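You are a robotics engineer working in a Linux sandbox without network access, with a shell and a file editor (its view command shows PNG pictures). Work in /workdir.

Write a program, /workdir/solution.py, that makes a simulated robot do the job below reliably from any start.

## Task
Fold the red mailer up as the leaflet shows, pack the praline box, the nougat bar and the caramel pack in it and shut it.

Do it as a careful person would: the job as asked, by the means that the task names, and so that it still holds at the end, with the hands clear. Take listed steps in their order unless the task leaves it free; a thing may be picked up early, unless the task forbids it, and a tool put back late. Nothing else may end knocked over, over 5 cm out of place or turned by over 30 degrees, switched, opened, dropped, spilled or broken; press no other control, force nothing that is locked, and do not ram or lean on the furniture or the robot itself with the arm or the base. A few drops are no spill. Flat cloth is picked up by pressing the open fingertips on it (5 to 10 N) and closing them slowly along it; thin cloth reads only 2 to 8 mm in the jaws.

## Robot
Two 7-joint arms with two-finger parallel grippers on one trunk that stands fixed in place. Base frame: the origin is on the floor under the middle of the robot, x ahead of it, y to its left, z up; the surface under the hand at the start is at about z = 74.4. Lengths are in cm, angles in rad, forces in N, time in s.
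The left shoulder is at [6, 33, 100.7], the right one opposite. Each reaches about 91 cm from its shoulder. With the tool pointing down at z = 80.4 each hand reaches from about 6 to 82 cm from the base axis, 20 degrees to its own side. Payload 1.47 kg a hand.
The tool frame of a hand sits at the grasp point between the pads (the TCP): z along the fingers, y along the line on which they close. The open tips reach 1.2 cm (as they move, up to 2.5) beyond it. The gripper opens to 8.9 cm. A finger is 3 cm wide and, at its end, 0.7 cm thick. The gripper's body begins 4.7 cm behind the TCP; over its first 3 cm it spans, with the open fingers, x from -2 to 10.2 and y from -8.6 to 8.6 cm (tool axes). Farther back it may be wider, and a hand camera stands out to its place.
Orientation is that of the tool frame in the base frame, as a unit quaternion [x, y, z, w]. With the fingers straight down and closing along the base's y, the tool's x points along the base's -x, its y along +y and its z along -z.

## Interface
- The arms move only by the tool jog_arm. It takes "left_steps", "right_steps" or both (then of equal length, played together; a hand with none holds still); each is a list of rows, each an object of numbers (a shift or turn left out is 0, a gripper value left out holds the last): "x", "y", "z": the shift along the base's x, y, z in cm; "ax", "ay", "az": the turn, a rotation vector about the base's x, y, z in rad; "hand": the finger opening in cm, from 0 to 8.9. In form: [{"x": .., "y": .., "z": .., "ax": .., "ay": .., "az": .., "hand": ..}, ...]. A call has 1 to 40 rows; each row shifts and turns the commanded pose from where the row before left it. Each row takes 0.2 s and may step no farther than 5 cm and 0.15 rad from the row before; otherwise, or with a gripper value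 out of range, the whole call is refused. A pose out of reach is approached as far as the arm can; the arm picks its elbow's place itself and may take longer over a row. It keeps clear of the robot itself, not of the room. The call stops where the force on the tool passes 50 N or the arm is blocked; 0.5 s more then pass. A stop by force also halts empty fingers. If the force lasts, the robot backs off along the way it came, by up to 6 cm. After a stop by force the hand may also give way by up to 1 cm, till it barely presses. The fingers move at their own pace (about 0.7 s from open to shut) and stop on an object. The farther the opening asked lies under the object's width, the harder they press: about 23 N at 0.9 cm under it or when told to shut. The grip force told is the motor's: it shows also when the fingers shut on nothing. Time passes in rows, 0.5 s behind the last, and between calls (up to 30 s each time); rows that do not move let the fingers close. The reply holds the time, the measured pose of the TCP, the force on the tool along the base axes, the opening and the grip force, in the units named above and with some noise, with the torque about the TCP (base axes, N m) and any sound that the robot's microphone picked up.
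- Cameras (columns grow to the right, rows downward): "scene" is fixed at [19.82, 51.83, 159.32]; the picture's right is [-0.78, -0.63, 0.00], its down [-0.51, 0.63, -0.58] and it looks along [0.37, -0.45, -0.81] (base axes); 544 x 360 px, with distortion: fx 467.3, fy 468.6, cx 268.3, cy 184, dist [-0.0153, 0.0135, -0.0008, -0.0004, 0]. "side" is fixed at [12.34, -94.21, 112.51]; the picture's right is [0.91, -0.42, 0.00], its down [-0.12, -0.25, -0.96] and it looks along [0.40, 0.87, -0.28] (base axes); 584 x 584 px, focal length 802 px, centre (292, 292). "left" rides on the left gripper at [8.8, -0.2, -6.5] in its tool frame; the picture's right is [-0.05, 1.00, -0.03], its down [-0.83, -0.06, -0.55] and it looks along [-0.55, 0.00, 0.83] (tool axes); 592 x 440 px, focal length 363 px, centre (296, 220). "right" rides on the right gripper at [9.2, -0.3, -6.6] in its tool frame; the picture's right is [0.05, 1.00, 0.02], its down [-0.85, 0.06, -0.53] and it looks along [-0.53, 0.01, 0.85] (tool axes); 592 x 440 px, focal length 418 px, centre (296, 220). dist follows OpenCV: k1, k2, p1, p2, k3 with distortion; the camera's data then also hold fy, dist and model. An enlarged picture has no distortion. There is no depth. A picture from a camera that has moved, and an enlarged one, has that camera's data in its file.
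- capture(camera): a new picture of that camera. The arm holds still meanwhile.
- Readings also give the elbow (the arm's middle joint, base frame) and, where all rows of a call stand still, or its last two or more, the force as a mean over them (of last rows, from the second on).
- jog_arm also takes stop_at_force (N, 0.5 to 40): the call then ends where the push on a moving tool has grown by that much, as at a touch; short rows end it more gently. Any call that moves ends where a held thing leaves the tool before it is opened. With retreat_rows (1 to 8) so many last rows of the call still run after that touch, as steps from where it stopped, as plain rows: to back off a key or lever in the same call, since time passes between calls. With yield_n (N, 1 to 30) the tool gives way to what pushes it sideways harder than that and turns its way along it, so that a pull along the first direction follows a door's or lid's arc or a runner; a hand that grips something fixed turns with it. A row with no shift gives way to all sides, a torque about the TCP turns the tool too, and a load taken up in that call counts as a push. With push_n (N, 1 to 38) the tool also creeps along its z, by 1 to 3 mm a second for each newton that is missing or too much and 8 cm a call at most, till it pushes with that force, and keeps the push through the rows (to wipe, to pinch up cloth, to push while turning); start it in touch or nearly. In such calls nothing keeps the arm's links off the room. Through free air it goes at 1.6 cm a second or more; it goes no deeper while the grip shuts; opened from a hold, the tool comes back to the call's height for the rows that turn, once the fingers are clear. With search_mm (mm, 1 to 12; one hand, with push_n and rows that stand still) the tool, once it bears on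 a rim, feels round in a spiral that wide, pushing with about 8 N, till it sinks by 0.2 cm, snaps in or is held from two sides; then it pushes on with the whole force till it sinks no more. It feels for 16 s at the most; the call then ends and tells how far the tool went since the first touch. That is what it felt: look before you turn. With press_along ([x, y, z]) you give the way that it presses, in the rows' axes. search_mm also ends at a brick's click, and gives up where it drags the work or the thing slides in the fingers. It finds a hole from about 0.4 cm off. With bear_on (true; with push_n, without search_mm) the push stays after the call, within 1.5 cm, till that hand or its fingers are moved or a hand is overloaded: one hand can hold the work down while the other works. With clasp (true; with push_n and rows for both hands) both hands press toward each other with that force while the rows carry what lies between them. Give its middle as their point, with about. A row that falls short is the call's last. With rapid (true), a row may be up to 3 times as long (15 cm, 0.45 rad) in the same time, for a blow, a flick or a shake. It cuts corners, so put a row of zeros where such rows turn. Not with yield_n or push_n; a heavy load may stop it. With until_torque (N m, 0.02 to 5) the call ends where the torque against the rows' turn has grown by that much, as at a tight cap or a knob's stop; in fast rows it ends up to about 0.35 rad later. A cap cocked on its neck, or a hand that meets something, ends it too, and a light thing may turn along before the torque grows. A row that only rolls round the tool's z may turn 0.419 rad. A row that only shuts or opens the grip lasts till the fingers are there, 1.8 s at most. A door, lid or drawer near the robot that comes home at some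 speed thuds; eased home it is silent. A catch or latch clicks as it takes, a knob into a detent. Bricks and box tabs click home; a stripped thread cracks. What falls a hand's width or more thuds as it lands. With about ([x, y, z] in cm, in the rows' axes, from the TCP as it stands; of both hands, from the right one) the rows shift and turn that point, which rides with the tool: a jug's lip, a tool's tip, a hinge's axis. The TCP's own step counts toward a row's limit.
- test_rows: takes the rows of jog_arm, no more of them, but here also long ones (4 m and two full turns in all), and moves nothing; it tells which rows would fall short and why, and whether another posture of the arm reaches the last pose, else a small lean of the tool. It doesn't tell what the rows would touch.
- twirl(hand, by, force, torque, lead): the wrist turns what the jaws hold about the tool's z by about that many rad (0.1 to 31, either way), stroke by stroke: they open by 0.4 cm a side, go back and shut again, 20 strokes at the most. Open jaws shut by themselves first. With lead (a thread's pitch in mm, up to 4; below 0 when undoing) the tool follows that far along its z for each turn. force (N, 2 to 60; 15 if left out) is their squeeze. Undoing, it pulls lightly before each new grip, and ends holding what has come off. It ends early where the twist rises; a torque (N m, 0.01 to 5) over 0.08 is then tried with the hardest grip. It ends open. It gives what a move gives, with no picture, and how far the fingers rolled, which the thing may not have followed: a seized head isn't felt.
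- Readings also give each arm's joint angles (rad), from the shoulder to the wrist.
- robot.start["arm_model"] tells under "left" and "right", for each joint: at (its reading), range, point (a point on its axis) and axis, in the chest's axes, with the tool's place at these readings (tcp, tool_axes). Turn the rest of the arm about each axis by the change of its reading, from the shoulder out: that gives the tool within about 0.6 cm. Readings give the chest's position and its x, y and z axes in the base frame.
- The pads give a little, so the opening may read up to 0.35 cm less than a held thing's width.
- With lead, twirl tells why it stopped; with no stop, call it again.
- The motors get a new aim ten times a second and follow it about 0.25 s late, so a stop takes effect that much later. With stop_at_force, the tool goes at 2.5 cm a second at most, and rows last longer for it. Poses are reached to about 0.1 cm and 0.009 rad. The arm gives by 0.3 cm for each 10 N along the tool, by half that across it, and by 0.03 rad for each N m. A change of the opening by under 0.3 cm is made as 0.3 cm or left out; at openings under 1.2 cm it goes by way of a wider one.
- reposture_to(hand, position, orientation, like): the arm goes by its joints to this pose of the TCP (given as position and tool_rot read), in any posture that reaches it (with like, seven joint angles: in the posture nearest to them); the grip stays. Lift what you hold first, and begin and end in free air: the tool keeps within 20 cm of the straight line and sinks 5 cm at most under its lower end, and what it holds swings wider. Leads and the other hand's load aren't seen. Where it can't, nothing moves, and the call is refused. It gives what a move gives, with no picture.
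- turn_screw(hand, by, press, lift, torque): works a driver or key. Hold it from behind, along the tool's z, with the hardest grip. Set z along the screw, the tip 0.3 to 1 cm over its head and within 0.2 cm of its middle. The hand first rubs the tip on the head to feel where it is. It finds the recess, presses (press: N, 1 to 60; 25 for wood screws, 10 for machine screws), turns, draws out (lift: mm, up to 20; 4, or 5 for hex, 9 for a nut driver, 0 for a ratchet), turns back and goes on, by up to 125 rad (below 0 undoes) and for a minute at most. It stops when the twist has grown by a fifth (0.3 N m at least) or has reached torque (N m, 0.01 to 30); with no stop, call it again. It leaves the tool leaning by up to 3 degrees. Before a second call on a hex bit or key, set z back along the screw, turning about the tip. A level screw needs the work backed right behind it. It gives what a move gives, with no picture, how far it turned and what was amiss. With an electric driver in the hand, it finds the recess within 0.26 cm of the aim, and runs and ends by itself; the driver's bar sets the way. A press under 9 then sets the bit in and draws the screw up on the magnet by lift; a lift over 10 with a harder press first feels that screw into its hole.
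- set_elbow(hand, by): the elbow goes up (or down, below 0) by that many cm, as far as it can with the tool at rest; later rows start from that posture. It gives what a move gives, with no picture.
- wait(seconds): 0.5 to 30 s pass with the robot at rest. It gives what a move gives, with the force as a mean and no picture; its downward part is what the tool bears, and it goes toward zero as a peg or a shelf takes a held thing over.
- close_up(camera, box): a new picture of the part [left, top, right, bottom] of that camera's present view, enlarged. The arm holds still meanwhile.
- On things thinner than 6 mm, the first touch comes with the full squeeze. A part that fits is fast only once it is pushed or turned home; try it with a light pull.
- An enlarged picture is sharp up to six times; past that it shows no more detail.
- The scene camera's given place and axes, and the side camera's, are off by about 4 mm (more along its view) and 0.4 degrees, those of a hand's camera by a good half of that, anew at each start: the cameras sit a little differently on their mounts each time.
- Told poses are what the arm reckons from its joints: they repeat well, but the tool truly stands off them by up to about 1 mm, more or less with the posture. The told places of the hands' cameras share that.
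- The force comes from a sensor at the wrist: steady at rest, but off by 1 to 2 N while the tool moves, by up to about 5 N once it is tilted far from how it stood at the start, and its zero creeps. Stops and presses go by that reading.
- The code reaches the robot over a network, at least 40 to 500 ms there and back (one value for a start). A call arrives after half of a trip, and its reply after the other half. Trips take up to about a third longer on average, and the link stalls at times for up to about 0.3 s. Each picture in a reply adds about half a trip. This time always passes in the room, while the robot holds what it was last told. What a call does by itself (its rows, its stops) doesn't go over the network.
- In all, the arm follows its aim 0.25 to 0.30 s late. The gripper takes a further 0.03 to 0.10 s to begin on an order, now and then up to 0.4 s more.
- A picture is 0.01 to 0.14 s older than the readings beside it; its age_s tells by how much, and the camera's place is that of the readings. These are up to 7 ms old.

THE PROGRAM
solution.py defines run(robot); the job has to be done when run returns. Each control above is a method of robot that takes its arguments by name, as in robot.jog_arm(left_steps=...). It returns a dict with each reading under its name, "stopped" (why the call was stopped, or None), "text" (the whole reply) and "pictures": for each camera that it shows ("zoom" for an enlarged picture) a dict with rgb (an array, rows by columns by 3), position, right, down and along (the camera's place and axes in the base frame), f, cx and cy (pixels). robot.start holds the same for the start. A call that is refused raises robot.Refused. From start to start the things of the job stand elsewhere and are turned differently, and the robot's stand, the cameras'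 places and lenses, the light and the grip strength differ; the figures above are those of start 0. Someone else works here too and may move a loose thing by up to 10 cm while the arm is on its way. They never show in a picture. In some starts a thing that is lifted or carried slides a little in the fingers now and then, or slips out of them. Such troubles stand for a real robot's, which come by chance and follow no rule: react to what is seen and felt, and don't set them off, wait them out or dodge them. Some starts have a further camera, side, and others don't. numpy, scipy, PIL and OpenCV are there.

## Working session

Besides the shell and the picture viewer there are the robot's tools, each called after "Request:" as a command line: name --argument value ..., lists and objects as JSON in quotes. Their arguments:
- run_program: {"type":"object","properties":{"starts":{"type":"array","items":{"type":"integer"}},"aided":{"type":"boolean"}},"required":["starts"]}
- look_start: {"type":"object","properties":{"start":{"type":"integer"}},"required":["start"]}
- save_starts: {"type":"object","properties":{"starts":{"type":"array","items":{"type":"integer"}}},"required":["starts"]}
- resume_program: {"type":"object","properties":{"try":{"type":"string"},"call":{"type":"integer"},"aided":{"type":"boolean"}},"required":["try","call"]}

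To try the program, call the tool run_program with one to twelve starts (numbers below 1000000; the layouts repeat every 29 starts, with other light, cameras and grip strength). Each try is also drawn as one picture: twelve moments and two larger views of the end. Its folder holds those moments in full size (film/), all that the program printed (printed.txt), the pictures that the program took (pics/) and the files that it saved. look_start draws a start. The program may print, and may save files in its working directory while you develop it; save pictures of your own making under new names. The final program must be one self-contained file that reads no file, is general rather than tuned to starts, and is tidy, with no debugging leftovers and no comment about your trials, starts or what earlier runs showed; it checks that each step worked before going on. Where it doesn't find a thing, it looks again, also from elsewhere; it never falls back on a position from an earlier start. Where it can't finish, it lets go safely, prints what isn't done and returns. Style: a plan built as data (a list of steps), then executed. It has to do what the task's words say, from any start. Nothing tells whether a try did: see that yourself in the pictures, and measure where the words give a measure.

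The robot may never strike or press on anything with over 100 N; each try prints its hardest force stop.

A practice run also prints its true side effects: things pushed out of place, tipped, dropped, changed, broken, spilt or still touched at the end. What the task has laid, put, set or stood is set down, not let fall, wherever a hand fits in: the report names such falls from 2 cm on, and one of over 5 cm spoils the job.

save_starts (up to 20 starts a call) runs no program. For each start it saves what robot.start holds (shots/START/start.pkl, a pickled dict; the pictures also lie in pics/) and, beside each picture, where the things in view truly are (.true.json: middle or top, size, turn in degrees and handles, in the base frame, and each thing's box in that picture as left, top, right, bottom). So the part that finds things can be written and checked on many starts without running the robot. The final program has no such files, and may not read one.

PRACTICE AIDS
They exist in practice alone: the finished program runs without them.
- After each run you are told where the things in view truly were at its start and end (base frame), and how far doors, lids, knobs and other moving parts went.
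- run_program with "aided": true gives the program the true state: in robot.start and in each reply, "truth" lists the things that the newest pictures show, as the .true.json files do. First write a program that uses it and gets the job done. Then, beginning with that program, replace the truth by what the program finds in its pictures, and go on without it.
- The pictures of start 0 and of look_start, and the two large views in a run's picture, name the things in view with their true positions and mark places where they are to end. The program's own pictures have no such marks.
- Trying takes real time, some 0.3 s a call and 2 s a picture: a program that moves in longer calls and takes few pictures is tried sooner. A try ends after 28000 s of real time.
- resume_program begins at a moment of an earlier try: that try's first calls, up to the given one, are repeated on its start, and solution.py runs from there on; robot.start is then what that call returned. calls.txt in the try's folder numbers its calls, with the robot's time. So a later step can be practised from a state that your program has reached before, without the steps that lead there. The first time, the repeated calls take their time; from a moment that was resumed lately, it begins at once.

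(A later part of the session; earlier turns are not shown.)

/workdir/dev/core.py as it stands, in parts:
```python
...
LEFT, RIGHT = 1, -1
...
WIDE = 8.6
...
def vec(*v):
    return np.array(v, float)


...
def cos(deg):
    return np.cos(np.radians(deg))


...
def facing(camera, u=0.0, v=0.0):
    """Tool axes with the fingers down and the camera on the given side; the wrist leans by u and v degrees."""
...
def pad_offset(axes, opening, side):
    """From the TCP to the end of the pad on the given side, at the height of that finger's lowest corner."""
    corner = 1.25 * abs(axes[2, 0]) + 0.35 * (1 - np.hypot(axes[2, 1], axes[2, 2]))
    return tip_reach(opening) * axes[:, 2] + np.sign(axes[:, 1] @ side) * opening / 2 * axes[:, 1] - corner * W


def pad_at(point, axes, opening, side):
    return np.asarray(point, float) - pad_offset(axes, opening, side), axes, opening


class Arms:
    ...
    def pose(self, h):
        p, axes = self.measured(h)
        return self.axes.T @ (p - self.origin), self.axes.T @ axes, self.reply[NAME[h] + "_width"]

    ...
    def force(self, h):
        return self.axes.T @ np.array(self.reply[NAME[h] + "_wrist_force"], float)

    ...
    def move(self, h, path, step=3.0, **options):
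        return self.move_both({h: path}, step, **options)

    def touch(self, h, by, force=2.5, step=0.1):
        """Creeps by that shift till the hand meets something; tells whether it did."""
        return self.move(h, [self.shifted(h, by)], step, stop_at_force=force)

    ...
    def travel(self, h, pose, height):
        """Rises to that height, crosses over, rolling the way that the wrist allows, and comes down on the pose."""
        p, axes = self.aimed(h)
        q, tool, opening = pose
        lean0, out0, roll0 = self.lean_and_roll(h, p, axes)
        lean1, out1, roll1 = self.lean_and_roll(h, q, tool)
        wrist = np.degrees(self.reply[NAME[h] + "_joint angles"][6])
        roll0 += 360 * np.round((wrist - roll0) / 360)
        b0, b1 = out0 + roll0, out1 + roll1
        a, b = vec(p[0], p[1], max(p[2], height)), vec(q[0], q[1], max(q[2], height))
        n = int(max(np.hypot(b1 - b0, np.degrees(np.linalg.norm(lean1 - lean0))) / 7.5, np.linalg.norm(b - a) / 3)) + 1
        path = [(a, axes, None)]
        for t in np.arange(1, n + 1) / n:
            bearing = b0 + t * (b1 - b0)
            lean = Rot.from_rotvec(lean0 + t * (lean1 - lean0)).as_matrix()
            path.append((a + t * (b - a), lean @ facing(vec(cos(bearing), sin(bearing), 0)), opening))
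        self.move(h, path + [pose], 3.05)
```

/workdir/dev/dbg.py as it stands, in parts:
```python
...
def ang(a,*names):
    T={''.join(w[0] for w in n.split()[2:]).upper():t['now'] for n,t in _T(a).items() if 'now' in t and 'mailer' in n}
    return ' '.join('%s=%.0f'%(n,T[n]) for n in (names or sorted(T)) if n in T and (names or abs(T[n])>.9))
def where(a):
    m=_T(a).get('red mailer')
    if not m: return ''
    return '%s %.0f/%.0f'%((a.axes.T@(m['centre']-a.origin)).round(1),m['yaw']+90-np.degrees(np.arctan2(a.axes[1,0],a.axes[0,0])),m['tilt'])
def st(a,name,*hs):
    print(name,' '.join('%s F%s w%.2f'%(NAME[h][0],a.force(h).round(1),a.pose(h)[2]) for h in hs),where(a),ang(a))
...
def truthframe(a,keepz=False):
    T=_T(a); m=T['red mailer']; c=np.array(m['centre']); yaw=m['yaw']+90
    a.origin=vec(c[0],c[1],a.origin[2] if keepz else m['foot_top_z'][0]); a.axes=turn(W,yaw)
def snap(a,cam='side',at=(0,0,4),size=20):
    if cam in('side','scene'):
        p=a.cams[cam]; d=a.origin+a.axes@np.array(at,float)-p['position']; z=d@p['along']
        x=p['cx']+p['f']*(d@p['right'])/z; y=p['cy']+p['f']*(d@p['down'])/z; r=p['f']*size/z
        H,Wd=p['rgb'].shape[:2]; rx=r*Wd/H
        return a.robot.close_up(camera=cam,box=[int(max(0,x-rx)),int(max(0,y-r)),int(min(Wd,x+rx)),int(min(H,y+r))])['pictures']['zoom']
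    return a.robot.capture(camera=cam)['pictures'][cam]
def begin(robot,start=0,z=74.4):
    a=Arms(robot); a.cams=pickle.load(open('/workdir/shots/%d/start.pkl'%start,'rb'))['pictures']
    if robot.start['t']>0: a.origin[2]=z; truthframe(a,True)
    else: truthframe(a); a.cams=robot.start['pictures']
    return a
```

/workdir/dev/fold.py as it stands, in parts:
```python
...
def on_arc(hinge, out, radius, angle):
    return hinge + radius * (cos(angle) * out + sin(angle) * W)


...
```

```bash
cd /workdir && cat dev/fold.py && cat dev/e3.py && cat dev/mk dev/p dev/mont.py dev/ortho.py dev/geo.py
```

```text
def hold_blank(a, h):
    """Presses the base and the back wall on the table with two spread fingertips."""
    axes = facing(h * V, v=18 * h)
    a.travel(h, tips_at((7.2, 6.0 * h, 1.6), axes, 8), 14)
    if not a.touch(h, -2 * W, 3, 0.15):
        raise Trouble("no card under the holding hand")
    a.bear_down(h, 20)
    st(a, 'hold', h)


def on_arc(hinge, out, radius, angle):
    return hinge + radius * (cos(angle) * out + sin(angle) * W)


def lift_edge(a, h, hinge, out, length, axes):
    """Raises a flap that lies flat, by the friction of one pad on its cut edge."""
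    a.travel(h, pad_at(hinge + (length + 0.9) * out + 0.8 * W, axes, WIDE, out), 12)
    if not a.touch(h, -1.6 * W, 2):
        raise Trouble("no table beside the flap")
    if not a.touch(h, -2.0 * out, 2.5):
        raise Trouble("no edge")
    p, _, _ = a.pose(h)
    edge = p + pad_offset(axes, WIDE, out)
    print('edge', edge - hinge - length * out, a.force(h))
    pivot = edge - length * out - 0.03 * W
    def arc(angles):
        return [pad_at(on_arc(pivot, out, length - 0.32 + 0.2 * sin(t), t), axes, WIDE, out) for t in angles]
    a.move(h, arc((0, 0)), 0.3); st(a, 'arc0', h)
    a.move(h, arc((2, 5, 10, 15, 20)), 0.3); st(a, 'arc20', h)
    a.move(h, arc(range(25, 71, 5)), 0.7); st(a, 'arc70', h)
    a.move(h, [pad_at(on_arc(pivot, out, length + 1.0, t), axes, WIDE, out) for t in (70, 55, 40, 25, 8)], 1.5)
    st(a, 'lifted')
    return pivot


def crease(a, h, pivot, out, length, axes, angle, seconds):
    """Pushes a raised flap over by its back, holds it there so that the crease sets, and lets it come up."""
    radius = length - 1.3
    def at(t, opening):
        if t <= 90:
            point = on_arc(pivot, out, length, t) - 1.15 * W
        else:
            point = on_arc(pivot, out, radius, t) + 0.15 * W
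        return pad_at(point + 0.15 * (sin(t) * out - cos(t) * W), axes, opening, out)
    a.move(h, [at(t, WIDE) for t in np.linspace(20, angle, 19)], 1.2)
    st(a, 'over', h)
    a.wait(seconds)
    a.move(h, [at(t, WIDE) for t in np.linspace(angle, 55, 12)], 1.5)
    st(a, 'rest')


def front_wall(a, h):
    axes = facing(h * V, u=-3.5, v=18 * h)
    pivot = lift_edge(a, h, vec(-5.9, 3.0 * h, 0), -U, 6.9, axes)
    crease(a, h, pivot, -U, 6.9, axes, 172, 3)


def back_ear(a, h):
    axes = facing(U, u=-15, v=3.5 * h)
    pivot = lift_edge(a, h, vec(9.8, 9.0 * h, 0), h * V, 5.45, axes)
    crease(a, h, pivot, h * V, 5.45, facing(U, u=-15, v=25 * h), 172, 5)


def inner_wall(a, h):
    axes = facing(U, u=-15, v=3.5 * h)
    pivot = lift_edge(a, h, vec(0.6, 16.92 * h, 0), h * V, 6.73, axes)
    crease(a, h, pivot, h * V, 6.73, facing(U, u=-15, v=40 * h), 150, 1)


def front_ear(a, h):
    """Sweeps the ear round its upright crease with the far finger and squeezes it flat against the wall."""
    axes = facing(h * V, v=18 * h)
    hinge = vec(-5.9, 9.0 * h, 2.0)
    def at(du, dv, opening=WIDE):
        return pad_at(hinge + du * U + dv * h * V, axes, opening, U)
    a.travel(h, at(-3.5, 4.0), 14)
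    for k in [(-1, 4), (1, 3.6), (2.5, 2.6), (3.0, 1.0), (3.0, -1), (2.6, -3.0)]:
        a.move(h, [at(*k)], 1.0); st(a, str(k), h)
    a.move(h, [tips_at(hinge + vec(0.4, -3.8 * h, 0.4), axes, 4)], 1.0); st(a, 'mid', h)
    a.move(h, [tips_at(hinge + vec(0.4, -3.8 * h, 0.4), axes, 1.2)] * 2, 1.0); st(a, 'squeeze', h)
    a.wait(5)
    a.move(h, [at(2.6, -3.0), at(3.0, -1), at(3.0, 1.0), at(2.5, 3.6)], 1.5)
    st(a, 'rest')


def park(a, h, height=22):
    a.travel(h, tips_at((-2, 24 * h, height), facing(U), WIDE), height)
def run(robot):
    a=begin(robot)
    try:
        park(a,LEFT); hold_blank(a,RIGHT)
        front_wall(a,LEFT); snap(a)
        front_ear(a,LEFT); snap(a)
        back_ear(a,LEFT); snap(a)
        inner_wall(a,LEFT)
    except Trouble as e: print('TROUBLE',e); st(a,'',LEFT,RIGHT)
    snap(a)
#!/bin/bash
cd /workdir/dev; cat core.py dbg.py fold.py $1 > ../solution.py
#!/bin/bash
# head of what the last run printed (the tool shows the tail)
f=$(ls -d /workdir/runs/* | tail -1)/printed.txt; n=$(stat -c %s $f); if [ $n -gt 2900 ]; then head -c $((n-2800)) $f | cut -c1-220; fi; echo
import sys,glob,os
from PIL import Image,ImageDraw
run=sorted(glob.glob('/workdir/runs/%s*'%sys.argv[1]))[-1] if sys.argv[1]!='-' else sorted(glob.glob('/workdir/runs/*'))[-1]
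pat=sys.argv[2] if len(sys.argv)>2 else ''
fs=[f for f in sorted(glob.glob(run+'/pics/*%s*.png'%pat)) if '/000_' not in f]
if len(sys.argv)>3: fs=eval('fs[%s]'%sys.argv[3])
w=int(sys.argv[4]) if len(sys.argv)>4 else 400
nc=min(len(fs),max(1,1600//w)); nr=(len(fs)+nc-1)//nc
ims=[Image.open(f).convert('RGB') for f in fs]; ims=[i.resize((w,int(w*i.height/i.width))) for i in ims]
h=min(w,max(i.height for i in ims))
M=Image.new('RGB',(nc*w,nr*h))
for k,(f,i) in enumerate(zip(fs,ims)):
    i=i.point(lambda v:int(255*(v/255)**.75)); ImageDraw.Draw(i).text((3,3),os.path.basename(f),fill='yellow'); M.paste(i,(k%nc*w,k//nc*h))
M.save('/tmp/m.png')
import pickle,sys,json,glob,numpy as np,cv2
from PIL import Image
def proj(p,P):
    d=P-p['position']; x=d@p['right'];y=d@p['down'];z=d@p['along']
    x=x/z;y=y/z
    if 'dist' in p:
        k1,k2,p1,p2,k3=p['dist']; r=x*x+y*y; g=1+k1*r+k2*r*r+k3*r**3
        x,y=x*g+2*p1*x*y+p2*(r+2*x*x),y*g+p1*(r+2*y*y)+2*p2*x*y
    return p['cx']+p['f']*x,p['cy']+p.get('fy',p['f'])*y
if __name__=='__main__':
  ims=[]
  for s in range(15):
    d=pickle.load(open(f'shots/{s}/start.pkl','rb'))
    T={}
    for f in glob.glob(f'shots/{s}/pics/*.true.json'):
        for t in json.load(open(f))['things']: T[t['name']]=t
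    m=T['red mailer']; c=np.array(m['centre']);a=np.radians(m['yaw']+90)
    U,V=np.meshgrid(np.arange(55,-35,-.25),np.arange(45,-50,-.25),indexing='ij')
    P=c+np.stack([U*np.cos(a)-V*np.sin(a),U*np.sin(a)+V*np.cos(a),0*U],-1)
    p=d['pictures']['scene']
    x,y=proj(p,P)
    ims.append(cv2.remap(p['rgb'],x.astype('f4'),y.astype('f4'),cv2.INTER_LINEAR))
  Image.fromarray(np.vstack([np.hstack(ims[i*5:i*5+5]) for i in range(3)])).save('/tmp/m.png')
import pickle, json, glob, numpy as np, collections
np.set_printoptions(precision=2,suppress=True)
A=collections.defaultdict(lambda:collections.defaultdict(list))
for s in range(15):
    T={}
    for f in glob.glob(f'shots/{s}/pics/*.true.json'):
        for t in json.load(open(f))['things']: T[t['name']]=t
    m=T['red mailer']; c=np.array(m['centre']); 
    d=np.array(T['red mailer left wall top']['centre'])-c if 'red mailer left wall top' in T else c-np.array(T['red mailer right wall top']['centre'])
    a=np.arctan2(d[1],d[0])-np.pi/2
    R=np.array([[np.cos(a),np.sin(a),0],[-np.sin(a),np.cos(a),0],[0,0,1]])
    for n,t in T.items():
        if 'pivot' in t:
            A[n]['c'].append(R@(t['centre']-c)); A[n]['p'].append(R@(t['pivot']-c)); A[n]['a'].append(R@t['axis']); A[n]['now'].append([t['now']]);A[n]['so'].append(t['shut_open'])
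            if 'handles' in t: A[n]['h'].append(R@(t['handles'][0]-c))
for n in sorted(A):
    print(n,len(A[n]['c']),{k:np.mean(v,0) for k,v in A[n].items()}, np.max(np.abs(A[n]['now'])))
```

View /workdir/start0/pics/000_scene.png

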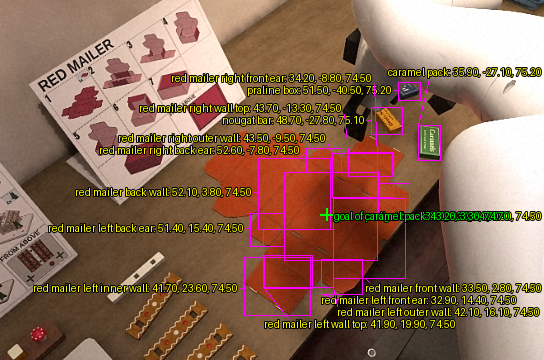

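```bash
cd /workdir && cat > /tmp/k.py <<'E'
import pickle,numpy as np
np.set_printoptions(precision=3,suppress=True,linewidth=200)
d=pickle.load(open('shots/0/start.pkl','rb'))
print(d['arm_model'])
for s in range(15):
    d=pickle.load(open(f'shots/{s}/start.pkl','rb'))
    print(s,np.array(d['left_position']).round(0),np.array(d['left_joint angles']).round(1),np.array(d['right_position']).round(0),np.array(d['right_joint angles']).round(1))
print([k for k in d])
E
python3 /tmp/k.py; cat runs/012_start0/calls.txt | cut -c1-300; cat runs/012_start0/printed.txt
```

```text
{'left': {'at': [0.65956, -0.14137, 0.05306, 1.85598, 0.00716, 1.42576, -2.43107], 'range': [[-3.05433, 3.05433], [-2.02458, 2.05949], [-3.05433, 3.05433], [-0.05236, 3.15905], [-3.05433, 3.05433], [-1.65806, 3.10669], [-3.05433, 3.05433]], 'point': [[6.0, 33.0, 0.0], [6.0, 33.0, 0.0], [2.74, 35.53, 29.01], [6.67, 32.13, 29.75], [33.15, 9.24, 32.5], [33.15, 9.24, 32.5], [38.92, 4.27, 22.81]], 'axis': [[0.0, 0.0, -1.0], [0.6128, 0.7903, 0.0], [0.1114, -0.0864, -0.99], [0.6534, 0.7569, 0.0075], [-0.7498, 0.6459, 0.1434], [0.6527, 0.7576, 0.0004], [-0.0012, 0.0005, 1.0]], 'slides': [False, False, False, False, False, False, False], 'tcp': [38.94, 4.27, 7.83], 'tool_axes': [[-1.0, 0.0006, -0.0012], [0.0006, 1.0, -0.0005], [0.0012, -0.0005, -1.0]]}, 'right': {'at': [-1.13307, -0.60772, 0.67911, 2.18864, 0.36861, 1.45805, 2.54836], 'range': [[-3.05433, 3.05433], [-2.02458, 2.05949], [-3.05433, 3.05433], [-0.05236, 3.15905], [-3.05433, 3.05433], [-1.65806, 3.10669], [-3.05433, 3.05433]], 'point': [[6.0, -33.0, 0.0], [6.0, -33.0, 0.0], [-1.09, -17.85, 24.06], [3.32, -19.49, 26.39], [33.8, -36.6, 29.68], [33.8, -36.6, 29.68], [40.1, -40.84, 19.97]], 'axis': [[0.0, 0.0, 1.0], [0.9057, 0.4239, 0.0], [-0.242, 0.5171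, 0.821], [0.4861, 0.7969, -0.3586], [0.8247, -0.5541, -0.1135], [0.5577, 0.8301, -0.0007], [-0.0012, 0.0, -1.0]], 'slides': [False, False, False, False, False, False, False], 'tcp': [40.08, -40.84, 4.99], 'tool_axes': [[-1.0, -0.0017, 0.0012], [-0.0017, 1.0, 0.0], [-0.0012, 0.0, -1.0]]}}
0 [ 39.   4. 109.] [ 0.7 -0.1  0.1  1.9  0.   1.4 -2.4] [ 40. -41. 106.] [-1.1 -0.6  0.7  2.2  0.4  1.5  2.5]
1 [ 45.  10. 105.] [ 0.5 -0.1  0.   1.9  0.   1.3 -2.6] [ 40. -23. 104.] [ 1.1 -0.5 -0.7  2.2 -0.3  1.4 -2.5]
2 [ 42.  20. 105.] [ 1.3 -0.5 -0.7  2.1 -0.3  1.4 -2.5] [ 46. -23. 104.] [ 1.6 -0.6 -1.1  2.  -0.5  1.4 -2.4]
3 [45. 12. 99.] [ 0.8 -0.1 -0.3  2.1 -0.   1.2 -2.6] [ 57. -30. 100.] [ 2.  -0.8 -1.5  1.7 -0.8  1.5 -2.5]
4 [ 42.  20. 109.] [ 1.4 -0.5 -0.8  2.  -0.4  1.5 -2.4] [ 45. -11. 101.] [ 0.6 -0.1 -0.1  2.  -0.   1.2 -2.6]
5 [ 45.  25. 101.] [ 0.9 -0.3 -0.6  2.2 -0.2  1.2 -2.8] [ 43. -16. 104.] [ 1.2 -0.3 -0.6  2.1 -0.2  1.3 -2.6]
6 [ 43.  17. 105.] [ 0.9 -0.3 -0.4  2.  -0.1  1.3 -2.6] [ 44. -16. 100.] [ 1.2 -0.3 -0.7  2.2 -0.2  1.2 -2.6]
7 [46. 26. 96.] [ 1.6 -0.7 -1.2  2.2 -0.6  1.3 -2.5] [ 45. -12.  99.] [ 0.6 -0.1 -0.1  2.1 -0.   1.2 -2.6]
8 [ 45.  12. 101.] [ 0.8 -0.1 -0.3  2.1 -0.   1.2 -2.6] [ 43. -17. 101.] [ 1.2 -0.3 -0.7  2.2 -0.2  1.2 -2.6]
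9 [ 45.  29. 101.] [ 1.5 -0.8 -1.1  2.2 -0.7  1.5 -2.4] [ 45. -12. 102.] [ 0.8 -0.1 -0.3  2.  -0.   1.2 -2.6]
10 [48. 34. 99.] [ 1.6 -0.9 -1.2  2.1 -0.8  1.5 -2.5] [ 46.  -5. 104.] [ 0.5  0.   0.1  1.8 -0.   1.3 -2.5]
11 [44. 23. 98.] [ 1.3 -0.5 -0.9  2.2 -0.4  1.2 -2.5] [ 43. -18. 102.] [ 1.2 -0.4 -0.7  2.2 -0.2  1.3 -2.6]
12 [45. 28. 99.] [ 1.5 -0.8 -1.1  2.2 -0.7  1.4 -2.4] [ 56. -20.  98.] [-0.9  0.5  1.3  1.8 -0.5  1.3 -2.5]
13 [ 39.  25. 106.] [ 1.2 -0.7 -0.7  2.2 -0.4  1.5 -2.5] [ 44. -15. 103.] [ 1.2 -0.3 -0.6  2.1 -0.2  1.3 -2.6]
14 [45. 12. 99.] [ 0.6 -0.1 -0.1  2.1 -0.   1.2 -2.6] [ 42. -20. 107.] [ 1.6 -0.7 -0.9  2.1 -0.5  1.5 -2.3]
['stopped', 'text', 't', 'left_position', 'left_tool_rot', 'left_wrist_force', 'left_ft_torque', 'left_width', 'left_finger_force', 'left_joint angles', 'left_elbow', 'right_position', 'right_tool_rot', 'right_wrist_force', 'right_ft_torque', 'right_width', 'right_finger_force', 'right_joint angles', 'right_elbow', 'chest position', 'chest axes', 'pictures', 'arm_model']
1 6.1 s jog_arm
2 9.3 s jog_arm
3 9.5 s close_up
   ! ["right hand out of reach, approached as far as the arm can: row 11 (row 11: the arm would meet the robot's body; short by 1.2 cm and 0.122 rad)"]
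TROUBLE a pose is out of reach
 l F[ 0.4 -0.1 -0.3] w8.60 r F[0.3 0.1 0.1] w8.00 [0.  0.  0.1] -0/0 
```

```bash
cd /workdir && sed -i 's/wrist = np.degrees(self.reply/wrist = h * np.degrees(self.reply/' dev/core.py && dev/mk e3.py
```

```text
(no output)
```

Request:
run_program --starts '[0]' --aided true

```text
start 0: the program ran to its end; ended at 133 s after 49 calls; force stops 0; side effects: sweets box is still touched; sweets box back is still touched; picture: runs/013_start0/film.png
truly, at the start (base frame, cm): red mailer middle [42.8, 3.3, 74.5], turned -87.0 degrees; praline box middle [51.5, -40.5, 75.2], turned -27.0 degrees; red mailer inside top [43.2, 3.3, 74.7], turned -87.0 degrees; nougat bar middle [48.7, -27.8, 75.1], turned -26.0 degrees; caramel pack middle [35.9, -27.1, 75.2], turned 119.0 degrees; red mailer front wall middle [33.5, 2.8, 74.5], turned to 0.0 degrees (shut 90.0, open 0.0); red mailer left front ear middle [32.9, 14.4, 74.5], turned to -0.0 degrees (shut 90.0, open 0.0); red mailer left outer wall middle [42.1, 16.1, 74.5], turned to -0.0 degrees (shut 90.0, open 0.0); red mailer back wall middle [52.1, 3.8, 74.5], turned to -0.0 degrees (shut 90.0, open 0.0); red mailer right front ear middle [34.2, -8.8, 74.5], turned to -0.0 degrees (shut 90.0, open 0.0); red mailer right outer wall middle [43.5, -9.5, 74.5], turned to -0.0 degrees (shut 90.0, open 0.0); red mailer left wall top middle [41.9, 19.9, 74.5], turned to 0.0 degrees (shut 90.0, open 0.0); red mailer left back ear middle [51.4, 15.4, 74.5], turned to 0.0 degrees (shut 90.0, open 0.0); red mailer right wall top middle [43.7, -13.3, 74.5], turned to 0.0 degrees (shut 90.0, open 0.0); red mailer right back ear middle [52.6, -7.8, 74.5], turned to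 0.0 degrees (shut 90.0, open 0.0); red mailer left inner wall middle [41.7, 23.6, 74.5], turned to 0.0 degrees (shut 90.0, open 0.0)
truly, at the end (base frame, cm): red mailer middle [43.0, 3.4, 74.5], turned -87.0 degrees; praline box middle [51.5, -40.5, 75.2], turned -27.0 degrees; red mailer inside top [43.4, 3.4, 74.7], turned -87.0 degrees; nougat bar middle [48.7, -27.8, 75.1], turned -26.0 degrees; caramel pack middle [35.9, -27.1, 75.2], turned 119.0 degrees; red mailer right back ear middle [52.7, -7.8, 74.5], turned to 0.0 degrees (shut 90.0, open 0.0); red mailer back wall middle [52.4, 3.8, 74.5], turned to -0.0 degrees (shut 90.0, open 0.0); red mailer left inner wall middle [42.1, 23.7, 74.5], turned to 0.0 degrees (shut 90.0, open 0.0); red mailer left wall top middle [42.2, 20.0, 74.5], turned to 0.1 degrees (shut 90.0, open 0.0); red mailer right outer wall middle [43.6, -9.4, 74.5], turned to 0.0 degrees (shut 90.0, open 0.0); red mailer left outer wall middle [42.4, 16.2, 74.5], turned to -0.0 degrees (shut 90.0, open 0.0); red mailer right lid wing middle [62.0, -6.5, 74.5], turned to 0.0 degrees (shut 90.0, open 0.0); red mailer right wall top middle [43.7, -13.1, 74.5], turned to -0.0 degrees (shut 90.0, open 0.0); red mailer lid middle [61.5, 4.3, 74.5], turned to 0.0 degrees (shut 90.0, open 0.0); red mailer left front ear middle [33.3, 14.6, 74.6], turned to -0.0 degrees (shut 90.0, open 0.0); red mailer left back ear middle [51.7, 15.5, 74.5], turned to 0.0 degrees (shut 90.0, open 0.0)
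truly, parts that move: red mailer front wall turns from 90 (shut) to 0 (open) degrees: 0 at the start, 0 to 0.5 on the way, 0.5 at the end; red mailer left front ear turns from 90 (shut) to 0 (open) degrees: -0 at the start, -0 to -0 on the way, -0 at the end; red mailer left outer wall turns from 90 (shut) to 0 (open) degrees: -0 at the start, -0 to -0 on the way, -0 at the end; red mailer back wall turns from 90 (shut) to 0 (open) degrees: -0 at the start, -0 to -0 on the way, -0 at the end; red mailer right front ear turns from 90 (shut) to 0 (open) degrees: -0 at the start, -0 to -0 on the way, -0 at the end; red mailer right outer wall turns from 90 (shut) to 0 (open) degrees: -0 at the start, -0 to -0 on the way, 0 at the end; red mailer left wall top turns from 90 (shut) to 0 (open) degrees: 0 at the start, 0 to 0.1 on the way, 0.1 at the end; red mailer left back ear turns from 90 (shut) to 0 (open) degrees: 0 at the start, 0 to 0 on the way, 0 at the end
hold r F[-3.6 -3.4 18.3] w8.44 [0.  0.  0.1] -0/0 
edge [ 0.05  0.07 -0.16] [-0.89  0.15  0.5 ]
arc0 l F[-4.7  0.8  3.1] w8.72 [0.  0.  0.1] -0/0 
arc20 l F[-0.6  0.1  0.7] w8.60 [0.2 0.1 0.1] -0/0 
arc70 l F[-0.9 -0.1  0.5] w8.60 [0.2 0.1 0.1] -0/0 
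lifted  [0.2 0.1 0.1] -0/0 
over l F[-0.6  0.2  0.8] w8.60 [0.2 0.1 0.1] -0/0 
rest  [0.2 0.1 0.1] -0/0 
(-1, 4) l F[-0.9  0.1  0.6] w8.60 [0.2 0.1 0.1] -0/0 
(1, 3.6) l F[-0.6  0.4  0.5] w8.60 [0.2 0.1 0.1] -0/0 
(2.5, 2.6) l F[-0.6  0.2  0.5] w8.60 [0.2 0.1 0.1] -0/0 
(3.0, 1.0) l F[-0.7  0.3  0.5] w8.60 [0.2 0.1 0.1] -0/0 
(3.0, -1) l F[-0.9  0.1  0.5] w8.60 [0.2 0.1 0.1] -0/0 
(2.6, -3.0) l F[-0.8  0.   0.8] w8.60 [0.2 0.1 0.1] -0/0 
mid l F[-0.6  0.   0.5] w3.96 [0.2 0.1 0.1] -0/0 
squeeze l F[-0.6  0.4  0.5] w1.16 [0.2 0.1 0.1] -0/0 
rest  [0.2 0.1 0.1] -0/0 
edge [0.08 0.56 0.1 ] [0.  0.  0.1]
arc0 l F[0.2 0.5 1.8] w8.63 [0.2 0.1 0.1] -0/0 
arc20 l F[ 0.4 -0.1  0.2] w8.60 [0.2 0.1 0.1] -0/0 
arc70 l F[-0.2  0.3  0.2] w8.60 [0.2 0.1 0.1] -0/0 
lifted  [0.2 0.1 0.1] -0/0 
over l F[-1.   0.4  1. ] w8.60 [0.2 0.1 0.1] -0/0 
rest  [0.2 0.1 0.1] -0/0 
edge [ 0.18  0.96 -0.19] [-2.8   2.05  7.  ]
arc0 l F[-4.8  8.4 17.8] w9.00 [0.2 0.1 0.1] -0/0 
arc20 l F[0.2 0.1 0.3] w8.60 [0.2 0.1 0.1] -0/0 
arc70 l F[0.  0.  0.4] w8.60 [0.2 0.1 0.1] -0/0 
lifted  [0.2 0.1 0.1] -0/0 
over l F[-1.6  0.3  1.8] w8.60 [0.2 0.1 0.1] -0/0 
rest  [0.2 0.1 0.1] -0/0
```

```bash
cd /workdir && cat dev/lib0.py | sed -n 1,200p; for r in 006 007 008; do echo == $r; head -c 2500 runs/${r}_start0/printed.txt | cut -c1-170; done; ls runs/008_start0
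```

```text
import numpy as np, cv2, time, pickle
from scipy.spatial.transform import Rotation as Rot
from PIL import Image
np.set_printoptions(precision=2,suppress=True,linewidth=200)
def unit(v):
    v=np.asarray(v,float); return v/np.linalg.norm(v)
def frame(z,x):
    z=unit(z); x=np.asarray(x,float); x=unit(x-z*(x@z)); return np.column_stack([x,np.cross(z,x),z])
def rv(ax,deg): return Rot.from_rotvec(unit(ax)*np.radians(deg)).as_matrix()
U,V,W=np.eye(3)
class Bot:
    def __init__(s,robot):
        s.r=robot; s.last=robot.start; s.cmd={}; s.n=0
        for h in('left','right'): s.sync(h)
        s.O=np.zeros(3); s.B=np.eye(3)
    def meas(s,h): return np.array(s.last[h+'_position'],float),Rot.from_quat(s.last[h+'_tool_rot']).as_matrix()
    def sync(s,h): s.cmd[h]=s.meas(h)
    def setframe(s,o,deg): s.O=np.array(o,float); s.B=rv(W,deg)
    def loc(s,h): return s.B.T@(s.meas(h)[0]-s.O)
    def force(s,h): return s.B.T@np.array(s.last[h+'_wrist_force'])
    def rows(s,h,wps,step,turn):
        p,R=s.cmd[h]; out=[]
        for wp in wps:
            q=p if wp[0] is None else s.O+s.B@np.asarray(wp[0],float); Q=R if wp[1] is None else s.B@wp[1]
            w=Rot.from_matrix(Q@R.T).as_rotvec(); d=q-p
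            n=max(1,int(np.ceil(max(np.linalg.norm(d)/step,np.linalg.norm(w)/turn)-1e-6)))
            for i in range(n):
                row=dict(zip(('x','y','z','ax','ay','az'),map(float,np.r_[d,w]/n)))
                if len(wp)>2 and wp[2] is not None: row['hand']=float(wp[2])
                out.append(row)
            p,R=q,Q
        return out,(p,R)
    def go(s,left=None,right=None,step=3.,turn=.14,say=None,**kw):
        rows={};end={}
        for h,w in(('left',left),('right',right)):
            if w: rows[h],end[h]=s.rows(h,w,step,turn)
        n=max(map(len,rows.values()))
        for h in rows: rows[h]+=[{'x':0.}]*(n-len(rows[h]))
        for i in range(0,n,40):
            s.last=s.r.jog_arm(**{h+'_steps':rows[h][i:i+40] for h in rows},**kw)
            if s.last['stopped']: break
        for h in rows:
            s.cmd[h]=end[h]
            e=s.meas(h)[0]-end[h][0]; ea=np.degrees(Rot.from_matrix(s.meas(h)[1]@end[h][1].T).magnitude())
            if say or ('stop_at_force' not in kw and (s.last['stopped'] or np.linalg.norm(e)>.6 or ea>2)): print(say,h,'at',s.loc(h),'err',s.B.T@e,round(ea,1),'F',s.force(h),'w',s.last[h+'_width'],(s.last['stopped'] or '')[:90])
            if s.last['stopped'] or 'as far as' in s.last['text'] or 'push_n' in kw or 'yield_n' in kw: s.sync(h)
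        extra=[l[:260] for l in s.last['text'].split('\n') if not l.startswith(('t:','left_','right_','chest','left joints','right joints','stopped'))]
        if extra: print('   ',extra)
        return s.last
    def repost(s,h,p,R,like=None):
        kw={} if like is None else {'like':[float(x) for x in like]}
        s.last=s.r.reposture_to(hand=h,position=[float(x) for x in s.O+s.B@np.asarray(p,float)],orientation=[float(x) for x in Rot.from_matrix(s.B@R).as_quat()],**kw)
        s.sync(h); print('repost',h,s.loc(h),s.last[h+'_joint angles'],s.last['stopped'])
    def snap(s,cam='side',at=(0,0,4),size=22,name=None):
        if cam in('side','scene'):
            p=s.cams[cam]; d=s.O+s.B@np.array(at,float)-p['position']; z=d@p['along']
            x=p['cx']+p['f']*(d@p['right'])/z; y=p['cy']+p['f']*(d@p['down'])/z; r=p['f']*size/z
            H,Wd=p['rgb'].shape[:2]; rx=r*Wd/H
            rep=s.r.close_up(camera=cam,box=[int(max(0,x-rx)),int(max(0,y-r)),int(min(Wd,x+rx)),int(min(H,y+r))]); pic=rep['pictures']['zoom']
        else:
            rep=s.r.capture(camera=cam); pic=rep['pictures'][cam]
        s.tell(rep,name); return pic
    def tell(s,rep,name=None):
        T={t['name']:t for t in rep.get('truth',[])}; s.T=T
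        if 'red mailer' in T:
            m=T['red mailer']; print('  #',name,m['centre'],m['yaw'],m['tilt'],' '.join(''.join(w[0] for w in n.split()[2:]).upper()+'=%.0f'%t['now'] for n,t in sorted(T.items()) if 'now' in t and 'mailer' in n))
    def truthframe(s,rep):
        T={t['name']:t for t in rep['truth']}; m=T['red mailer']; c=np.array(m['centre'])
        s.setframe([c[0],c[1],m['foot_top_z'][0]],m['yaw']+90)
def tip(p,R,g=None,off=2.45): return (np.asarray(p,float)-off*R[:,2],R,g)
def reach(g): return np.sqrt(5.5**2-(g/2-.9)**2)-3.0
def pad(p,R,g,side): 
    """TCP waypoint that puts the tip edge of the pad on the +y (side=1) or -y finger at p"""
    return (np.asarray(p,float)-reach(g)*R[:,2]-side*g/2*R[:,1],R,g)
def padpos(b,h,side):
    R=b.B.T@b.meas(h)[1]; g=b.last[h+'_width']
    return b.loc(h)+reach(g)*R[:,2]+side*g/2*R[:,1]
def ang(b,*names):
    T={''.join(w[0] for w in t['name'].split()[2:]).upper():t['now'] for t in b.last['truth'] if 'now' in t and 'mailer' in t['name']}
    return ' '.join('%s=%s'%(n,T.get(n)) for n in names)
== 006
repost right [ -5.02 -15.    14.96] [-0.051, -0.272, 0.482, 2.559, 0.644, 0.805, 1.494] None
None right at [-4.94 -7.54  2.25] err [ 0.06 -0.01  0.8 ] 0.1 F [-0.23 -0.49  1.3 ] w 8.0 stopped in row 8 (right hand): the force on the tool changed by as much as was a
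hold right at [-4.91 -7.54  2.17] err [ 0.03 -0.    0.42] 0.1 F [-2.18 -1.49  9.9 ] w 8.16 
None left at [-8.96 11.35  1.64] err [0.04 0.01 0.32] 0.2 F [-0.11 -0.09  0.4 ] w 8.48 stopped in row 22 (left hand): the force on the tool changed by as much as was aske
z 0.018074353875214888
edge left at [-9.08 10.14  1.64] err [-0.08  0.8   0.  ] 0.2 F [-0.38  0.42  0.8 ] w 8.53 stopped in row 15 (left hand): the force on the tool changed by as much as was a
[-9.08 14.32  0.04]
0 [-8.97 14.19  0.07] [-0.44  1.12  0.7 ] LFE=-0.0 FW=-0.0
5 [-8.94 14.13  0.43] [-0.4  -0.08 -0.1 ] LFE=1.3 FW=0.0
15 [-8.97 13.96  1.38] [-0.3   0.02 -0.3 ] LFE=1.3 FW=0.0
30 [-8.98 13.39  2.57] [ 0.11  0.19 -0.2 ] LFE=1.3 FW=0.0
45 [-8.92 12.59  3.73] [-0.1   0.01 -0.4 ] LFE=1.3 FW=0.0
60 [-9.   11.47  4.58] [-0.09  0.11 -0.3 ] LFE=1.3 FW=0.0
  # None [42.9, 3.0, 74.5] -87.0 0 BW=-0 FW=0 LFE=1 LIW=-0 LOW=0 LWT=-0 RBE=0 RFE=0 RIW=-0 ROW=0 RWT=-0
11.5 [ 0.21  0.19 -0.4 ] LFE=1.3 FW=0.0
[-0.67  0.54 -0.4 ] LFE=1.3
LFE=1.3
9.2 [-0.19  0.11  0.  ] LFE=1.3 FW=-0.0
[-0.01 -0.1  -0.2 ] LFE=1.3
LFE=1.3
7.5 [ 0.1  -0.01 -0.2 ] LFE=1.3 FW=-0.0
[ 0.08 -0.3   0.  ] LFE=1.3
LFE=1.3
6 [-0.01 -0.1  -0.2 ] LFE=1.3 FW=-0.0
[ 0.19 -0.21 -0.2 ] LFE=1.3
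LFE=1.3
LFE=1.3
  # None [42.9, 3.0, 74.5] -87.0 0 BW=-0 FW=-0 LFE=1 LIW=0 LOW=-0 LWT=-0 RBE=0 RFE=0 RIW=0 ROW=-0 RWT=0
== 007
repost right [ -5.03 -14.94  14.94] [-0.417, -0.314, 0.946, 2.457, 0.393, 0.892, 1.77] None
None right at [ 0.07 -7.12  1.94] err [ 0.07 -0.04  0.4 ] 0.2 F [0.  0.  1.4] w 8.0 stopped in row 10 (right hand): the force on the tool changed by as much as was asked;
hold right at [ 0.1  -7.1   1.76] err [0.03 0.02 0.72] 0.3 F [-2.77 -3.16 16.4 ] w 8.36 
None left at [-8.94 11.42  1.67] err [0.06 0.08 0.35] 0.2 F [-0.11 -0.09  0.5 ] w 8.48 stopped in row 23 (left hand): the force on the tool changed by as much as was aske
z 0.04848658271328843
14.6 [-9.06 14.62  0.04] [-0.27  0.52  0.4 ] [ 0.13 -7.1   1.89] [-0.24 -0.79  4.6 ] [42.8, 3.3, 74.5] 8.53 LFE=0.0 FW=0.0
14.4 [-9.08 14.46  0.02] [-0.92  1.55  0.2 ] [ 0.13 -7.1   1.89] [-0.36 -1.08  4.6 ] [42.8, 3.3, 74.5] 8.53 LFE=0.0 FW=0.0
14.3 [-9.06 14.46  0.03] [-1.27  2.47  0.1 ] [ 0.14 -7.11  1.89] [-0.36 -1.08  4.5 ] [42.8, 3.3, 74.5] 8.56 LFE=0.0 FW=0.0
14.2 [-9.04 14.35  0.04] [-1.33  3.37  0.6 ] [ 0.16 -7.14  1.89] [ 0.22 -1.51  4.3 ] [42.8, 3.2, 74.5] 8.56 LFE=-0.0 FW=0.0
14.2 [-9.04 14.34  0.04] [-1.03  3.36  0.5 ] [ 0.16 -7.14  1.89] [ 0.31 -1.72  4.4 ] [42.8, 3.2, 74.5] 8.56 LFE=-0.0 FW=0.0
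14.2 [-9.04 14.34  0.04] [-1.33  3.27  0.6 ] [ 0.16 -7.14  1.89] [ 0.12 -1.51  4.3 ] [42.8, 3.2, 74.5] 8.56 LFE=-0.0 FW=0.0
14.0 [-9.07 14.15  0.03] [-0.97  4.46  0.5 ] [ 0.17 -7.21  1.89] [-0.04 -2.6   4.7 ] [42.9, 3.1, 74.5] 8.6 LFE=0.0 FW=0.0
13.8 [-9.05 14.06  0.02] [-1.27  4.37  1.1 ] [ 0.18 -7.21  1.89] [ 0.28 -2.32  4.6 ] [42.9, 3.0, 74.5] 8.6 LFE=-0.0 FW=0.0
0.1 [-9.02 13.92  0.09] [-0.8   3.75 -0.6 ] [ 0.18 -7.21  1.88] [ 0.27 -2.52  4.4 ] [42.9, 2.9, 74.5] 8.56 LFE=0.5 FW=0.0
0.2 [-9.05 13.8   0.25] [-1.13  3.36  0.  ] [ 0.18 -7.21  1.89] [ 0.59 -2.13  4.3 ] [43.0, 2.8, 74.5] 8.56 LFE=2.0 FW=0.0
0.3 [-9.04 13.72  0.32] [-0.61  3.74 -0.2 ] [ 0.18 -7.21  1.88] [ 0.1  -2.01  4.2 ] [43.0, 2.8, 74.5] 8.56 LFE=2.8 FW=0.0
0.5 [-9.04 13.62  0.5 ] [-1.21  3.67 -0.3 ] [ 0.18 -7.21  1.88] [ 0.37 -2.42  4.2 ] [43.0, 2.7, 74.5] 8.56 LFE=4.4 FW=0.0
1 [-8.99 13.03  1.05] [-0.09  0.2  -0.4 ] [ 0.17 -7.19  1.88] [ 0.42 -1.52  4.2 ] [43.0, 2.6, 74.5] 8.48 LFE=0.3 FW=0.0
2 [-9.01 12.41  2.05] [-0.01 -0.1  -0.3 ] [ 0.17 -7.19  1.88] [ 0.32 -1.62  4.2 ] [43.0, 2.6, 74.5] 8.48 LFE=0.3 FW=0.0
3 [-9.1  11.73  3.03] [-0.5  -0.07  0.  ] [ 0.17 -7.18  1.88] [ 0.42 -1.62  4.1 ] [43.0, 2.6, 74.5] 8.48 LFE=0.3 FW=0.0
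  # None [43.0, 2.6, 74.5] -86.0 0 BW=-0 FW=0 LFE=0 LIW=-0 LOW=0 LWT=-0 RBE=0 RFE=0 RIW=-0 ROW=0 RWT=-0
8.5 [-
== 008
repost right [ -5.03 -14.94  14.94] [-0.417, -0.314, 0.946, 2.457, 0.393, 0.892, 1.77] None
None right at [ 0.07 -7.12  1.94] err [ 0.07 -0.04  0.4 ] 0.2 F [0.  0.  1.4] w 8.0 stopped in row 10 (right hand): the force on the tool changed by as much as was asked;
hold right at [ 0.15 -7.1   1.7 ] err [ 0.08  0.03 -0.24] 0.5 F [-3.62 -6.02 18.  ] w 8.44 
None left at [-8.97 11.47  1.65] err [0.03 0.12 0.33] 0.2 F [0.11 0.09 0.  ] w 8.48 stopped in row 22 (left hand): the force on the tool changed by as much as was asked; 
z -0.0015134172867075912
0 [-9.09 14.4   0.02] [-0.13  7.12  2.  ] [-3.18 -5.24 18.6 ] [42.8, 3.3] LFE=-0.0 FW=0.0
3 [-9.12 14.42  0.17] [-0.81  7.55  0.1 ] [-3.29 -5.54 18.6 ] [42.7, 3.3] LFE=1.3 FW=0.2
6 [-9.12 14.37  0.45] [-1.11  7.57  0.1 ] [-3.18 -5.34 18.7 ] [42.7, 3.3] LFE=4.1 FW=0.2
10 [-9.16 14.29  0.84] [-0.45  6.73  0.3 ] [-3.09 -5.45 18.3 ] [42.7, 3.3] LFE=8.3 FW=0.1
15 [-9.16 14.22  1.2 ] [-1.14  6.97  0.4 ] [-3.09 -5.45 18.5 ] [42.7, 3.3] LFE=12.3 FW=0.1
30 [-9.15 13.72  2.57] [-1.09  7.77  2.5 ] [-3.19 -5.54 18.4 ] [42.7, 3.3] LFE=27.5 FW=0.0
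45 [-9.14 12.93  3.7 ] [-2.32  7.33  4.4 ] [-2.89 -5.46 18.6 ] [42.7, 3.3] LFE=41.7 FW=0.0
60 [-9.11 11.8   4.67] [-3.56  6.6   7.7 ] [-3.09 -5.55 18.4 ] [42.7, 3.3] LFE=57.4 FW=0.0
  # None [42.7, 3.3, 74.5] -87.0 0 BW=-0 FW=0 LFE=57 LIW=0 LOW=0 LWT=-0 RBE=0 RFE=0 RIW=-0 ROW=0 RWT=-0
8.5 [-8.99  8.47  3.02] [0.5  1.98 0.9 ] [-3.39 -5.53 19.4 ] [42.7, 3.3] LFE=101.1 FW=0.0
LFE=50.3
LFE=50.3
7 [-9.1   6.96  3.01] [0.35 0.88 0.2 ] [-3.26 -4.94 19.5 ] [42.8, 3.3] LFE=126.2 FW=0.0
LFE=63.4
LFE=63.4
5.5 [-9.03  5.51  2.98] [0.04 0.8  0.3 ] [-3.34 -4.53 19.2 ] [42.8, 3.3] LFE=141.8 FW=0.0
LFE=72.4
LFE=72.4
calls.txt
film
film.png
pics
printed.txt
solution.py
```

```bash
cd /workdir && cat > dev/e4.py <<'E'
def trial(a,h,name,hinge,out,length,axes,pre,g=WIDE):
    truthframe(a,True)
    a.travel(h, pad_at(hinge + (length + 0.7) * out + 0.8 * W, axes, g, out), 12)
    a.touch(h, -1.6 * W, 3)
    z=(a.pose(h)[0]+pad_offset(axes,g,out))[2]
    s='%s z%.2f F%s|'%(name,z,a.force(h).round(1))
    pivot=hinge+(z-0.02)*W
    for r,t in[(-.2,0),(pre,0),(pre,2),(pre,5),(pre,12),(pre,30)]:
        a.move(h,[pad_at(on_arc(pivot,out,length-r,t),axes,g,out)],0.3)
        F=a.force(h); p=a.pose(h)[0]+pad_offset(axes,g,out)-hinge
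        s+=' [%.2f %.2f F%.1f %.1f %s]'%(p@out-length*cos(t),p[2],F@out,F[2],ang(a,name))
    a.move(h,[pad_at(on_arc(pivot,out,length+1,30),axes,g,out)],1)
    print(s,ang(a,name),where(a),a.force(-h).round(1))
def run(robot):
    a=begin(robot)
    try:
        h=LEFT
        trial(a,h,'LFE',vec(-9,9,0),V,5.45,facing(U,u=15,v=3.5),.4)
        trial(a,h,'LBE',vec(9,9,0),V,5.45,facing(U,u=0,v=10),.4)
        trial(a,h,'LIW',vec(0,16.92,0),V,6.73,facing(U,u=0,v=3.5),.4)
        trial(a,h,'LLW',vec(19.7,8.2,0),V,5.9,facing(U,u=0,v=20),.3)
        trial(a,h,'FW',vec(-5.9,6,0),-U,6.9,facing(V,u=-3.5,v=0),.45)
    except Trouble as e: print('TROUBLE',e); st(a,'',LEFT,RIGHT)
    snap(a)
E
dev/mk e4.py; head -8 runs/013_start0/calls.txt
```

```text
1 6.1 s jog_arm
2 10.9 s jog_arm
3 13.5 s jog_arm
4 14.9 s jog_arm
5 19.3 s jog_arm
6 22.8 s jog_arm
7 26.2 s jog_arm
8 27.6 s jog_arm
```

Request:
resume_program --try "013_start0" --call 4 --aided true

```text
start 0: the program ran to its end; ended at 89 s after 42 calls; force stops 0; side effects: sweets box is still touched; sweets box front is still touched; sweets box back is still touched; picture: runs/014_start0/film.png
truly, at the start (base frame, cm): red mailer middle [42.8, 3.3, 74.5], turned -87.0 degrees; praline box middle [51.5, -40.5, 75.2], turned -27.0 degrees; red mailer inside top [43.2, 3.3, 74.7], turned -87.0 degrees; nougat bar middle [48.7, -27.8, 75.1], turned -26.0 degrees; caramel pack middle [35.9, -27.1, 75.2], turned 119.0 degrees; red mailer front wall middle [33.5, 2.8, 74.5], turned to 0.0 degrees (shut 90.0, open 0.0); red mailer left front ear middle [32.9, 14.4, 74.5], turned to -0.0 degrees (shut 90.0, open 0.0); red mailer left outer wall middle [42.1, 16.1, 74.5], turned to -0.0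 degrees (shut 90.0, open 0.0); red mailer back wall middle [52.1, 3.8, 74.5], turned to -0.0 degrees (shut 90.0, open 0.0); red mailer right front ear middle [34.2, -8.8, 74.5], turned to -0.0 degrees (shut 90.0, open 0.0); red mailer right outer wall middle [43.5, -9.5, 74.5], turned to -0.0 degrees (shut 90.0, open 0.0); red mailer left wall top middle [41.9, 19.9, 74.5], turned to 0.0 degrees (shut 90.0, open 0.0); red mailer left back ear middle [51.4, 15.4, 74.5], turned to 0.0 degrees (shut 90.0, open 0.0); red mailer right wall top middle [43.7, -13.3, 74.5], turned to 0.0 degrees (shut 90.0, open 0.0); red mailer right back ear middle [52.6, -7.8, 74.5], turned to 0.0 degrees (shut 90.0, open 0.0); red mailer left inner wall middle [41.7, 23.6, 74.5], turned to 0.0 degrees (shut 90.0, open 0.0)
truly, at the end (base frame, cm): red mailer middle [43.0, 3.4, 74.5], turned -87.0 degrees; praline box middle [51.5, -40.5, 75.2], turned -27.0 degrees; red mailer inside top [43.3, 3.4, 74.7], turned -87.0 degrees; nougat bar middle [48.7, -27.8, 75.1], turned -26.0 degrees; caramel pack middle [35.9, -27.1, 75.2], turned 119.0 degrees; red mailer left front ear middle [33.2, 14.5, 74.9], turned to 7.8 degrees (shut 90.0, open 0.0); red mailer right back ear middle [52.8, -7.8, 74.5], turned to 0.0 degrees (shut 90.0, open 0.0); red mailer front wall middle [33.6, 2.9, 74.6], turned to 0.5 degrees (shut 90.0, open 0.0); red mailer back wall middle [52.3, 3.9, 74.5], turned to -0.0 degrees (shut 90.0, open 0.0); red mailer right outer wall middle [43.6, -9.4, 74.5], turned to 0.0 degrees (shut 90.0, open 0.0); red mailer left outer wall middle [42.3, 16.2, 74.5], turned to 0.1 degrees (shut 90.0, open 0.0); red mailer right lid wing middle [62.0, -6.4, 74.5], turned to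 0.0 degrees (shut 90.0, open 0.0); red mailer right wall top middle [43.8, -13.2, 74.5], turned to -0.0 degrees (shut 90.0, open 0.0); red mailer lid middle [61.5, 4.3, 74.5], turned to 0.0 degrees (shut 90.0, open 0.0); red mailer left wall top middle [42.1, 19.9, 74.5], turned to -0.1 degrees (shut 90.0, open 0.0); red mailer right inner wall middle [44.0, -16.9, 74.5], turned to -0.0 degrees (shut 90.0, open 0.0)
truly, parts that move: red mailer front wall turns from 90 (shut) to 0 (open) degrees: 0 at the start, 0 to 0.5 on the way, 0.5 at the end; red mailer left front ear turns from 90 (shut) to 0 (open) degrees: -0 at the start, -0 to 27.6 on the way, 7.8 at the end; red mailer left outer wall turns from 90 (shut) to 0 (open) degrees: -0 at the start, -0 to 0.9 on the way, 0.1 at the end; red mailer back wall turns from 90 (shut) to 0 (open) degrees: -0 at the start, -0 to -0 on the way, -0 at the end; red mailer right front ear turns from 90 (shut) to 0 (open) degrees: -0 at the start, -0 to -0 on the way, -0 at the end; red mailer right outer wall turns from 90 (shut) to 0 (open) degrees: -0 at the start, -0 to -0 on the way, 0 at the end; red mailer left wall top turns from 90 (shut) to 0 (open) degrees: 0 at the start, -0.2 to 13.1 on the way, -0.1 at the end; red mailer left back ear turns from 90 (shut) to 0 (open) degrees: 0 at the start, 0 to 27 on the way, 7.5 at the end
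LFE z0.11 F[-0.4  0.   0.3]| [0.21 0.04 F-0.3 -0.3 LFE=-0] [-0.12 0.03 F4.9 0.0 LFE=0] [-0.15 0.17 F5.3 -0.3 LFE=1] [-0.15 0.37 F4.7 -0.5 LFE=4] [-0.16 0.99 F4.8 -0.4 LFE=10] [-0.12 2.55 F4.5 0.7 LFE=28] LFE=8 [0.  0.  0.1] 1/0 [-4.1 -4.2 19.4]
LBE z0.07 F[-0.6  0.1  0.7]| [0.20 0.05 F1.1 2.0 LBE=0] [-0.18 0.03 F3.5 0.7 LBE=0] [-0.17 0.11 F3.6 0.0 LBE=0] [-0.16 0.40 F3.4 0.1 LBE=4] [-0.15 1.01 F3.3 -0.1 LBE=10] [-0.11 2.53 F3.5 0.7 LBE=27] LBE=8 [0.  0.  0.1] -1/0 [-3.9 -3.8 19.6]
LIW z0.08 F[0.  0.  0.6]| [0.17 0.04 F0.5 1.3 LIW=0] [-0.17 0.01 F5.3 -0.3 LIW=0] [-0.16 0.21 F4.8 -0.1 LIW=0] [-0.16 0.55 F4.9 -0.1 LIW=2] [-0.15 1.30 F5.8 -0.1 LIW=4] [-0.05 3.08 F6.8 1.7 LIW=13] LIW=0 [0.  0.  0.1] 1/0 [-4.2 -3.9 19.9]
LLW z0.22 F[-0.9 -0.   1.4]| [0.28 0.18 F0.8 2.2 LLW=0] [-0.21 0.19 F1.5 3.2 LLW=-0] [-0.24 0.35 F0.1 2.2 LLW=-0] [-0.21 0.62 F0.2 0.7 LLW=0] [-0.20 1.33 F0.0 0.4 LLW=0] [-0.18 2.98 F0.1 0.6 LLW=0] LLW=0 [0.  0.  0.1] -1/0 [-4.  -3.4 19.8]
   ! ['stopped in row 1 (left hand): the held thing left the tool; the commanded pose is now the measured one']
TROUBLE stopped in row 1 (left hand): the held thing left the tool; the commanded pose is now the measured one
 l F[-0.8  0.   0.1] w8.60 r F[-2.7 -2.4 19.2] w8.48 [0.2 0.1 0.1] -0/0 LFE=8
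```

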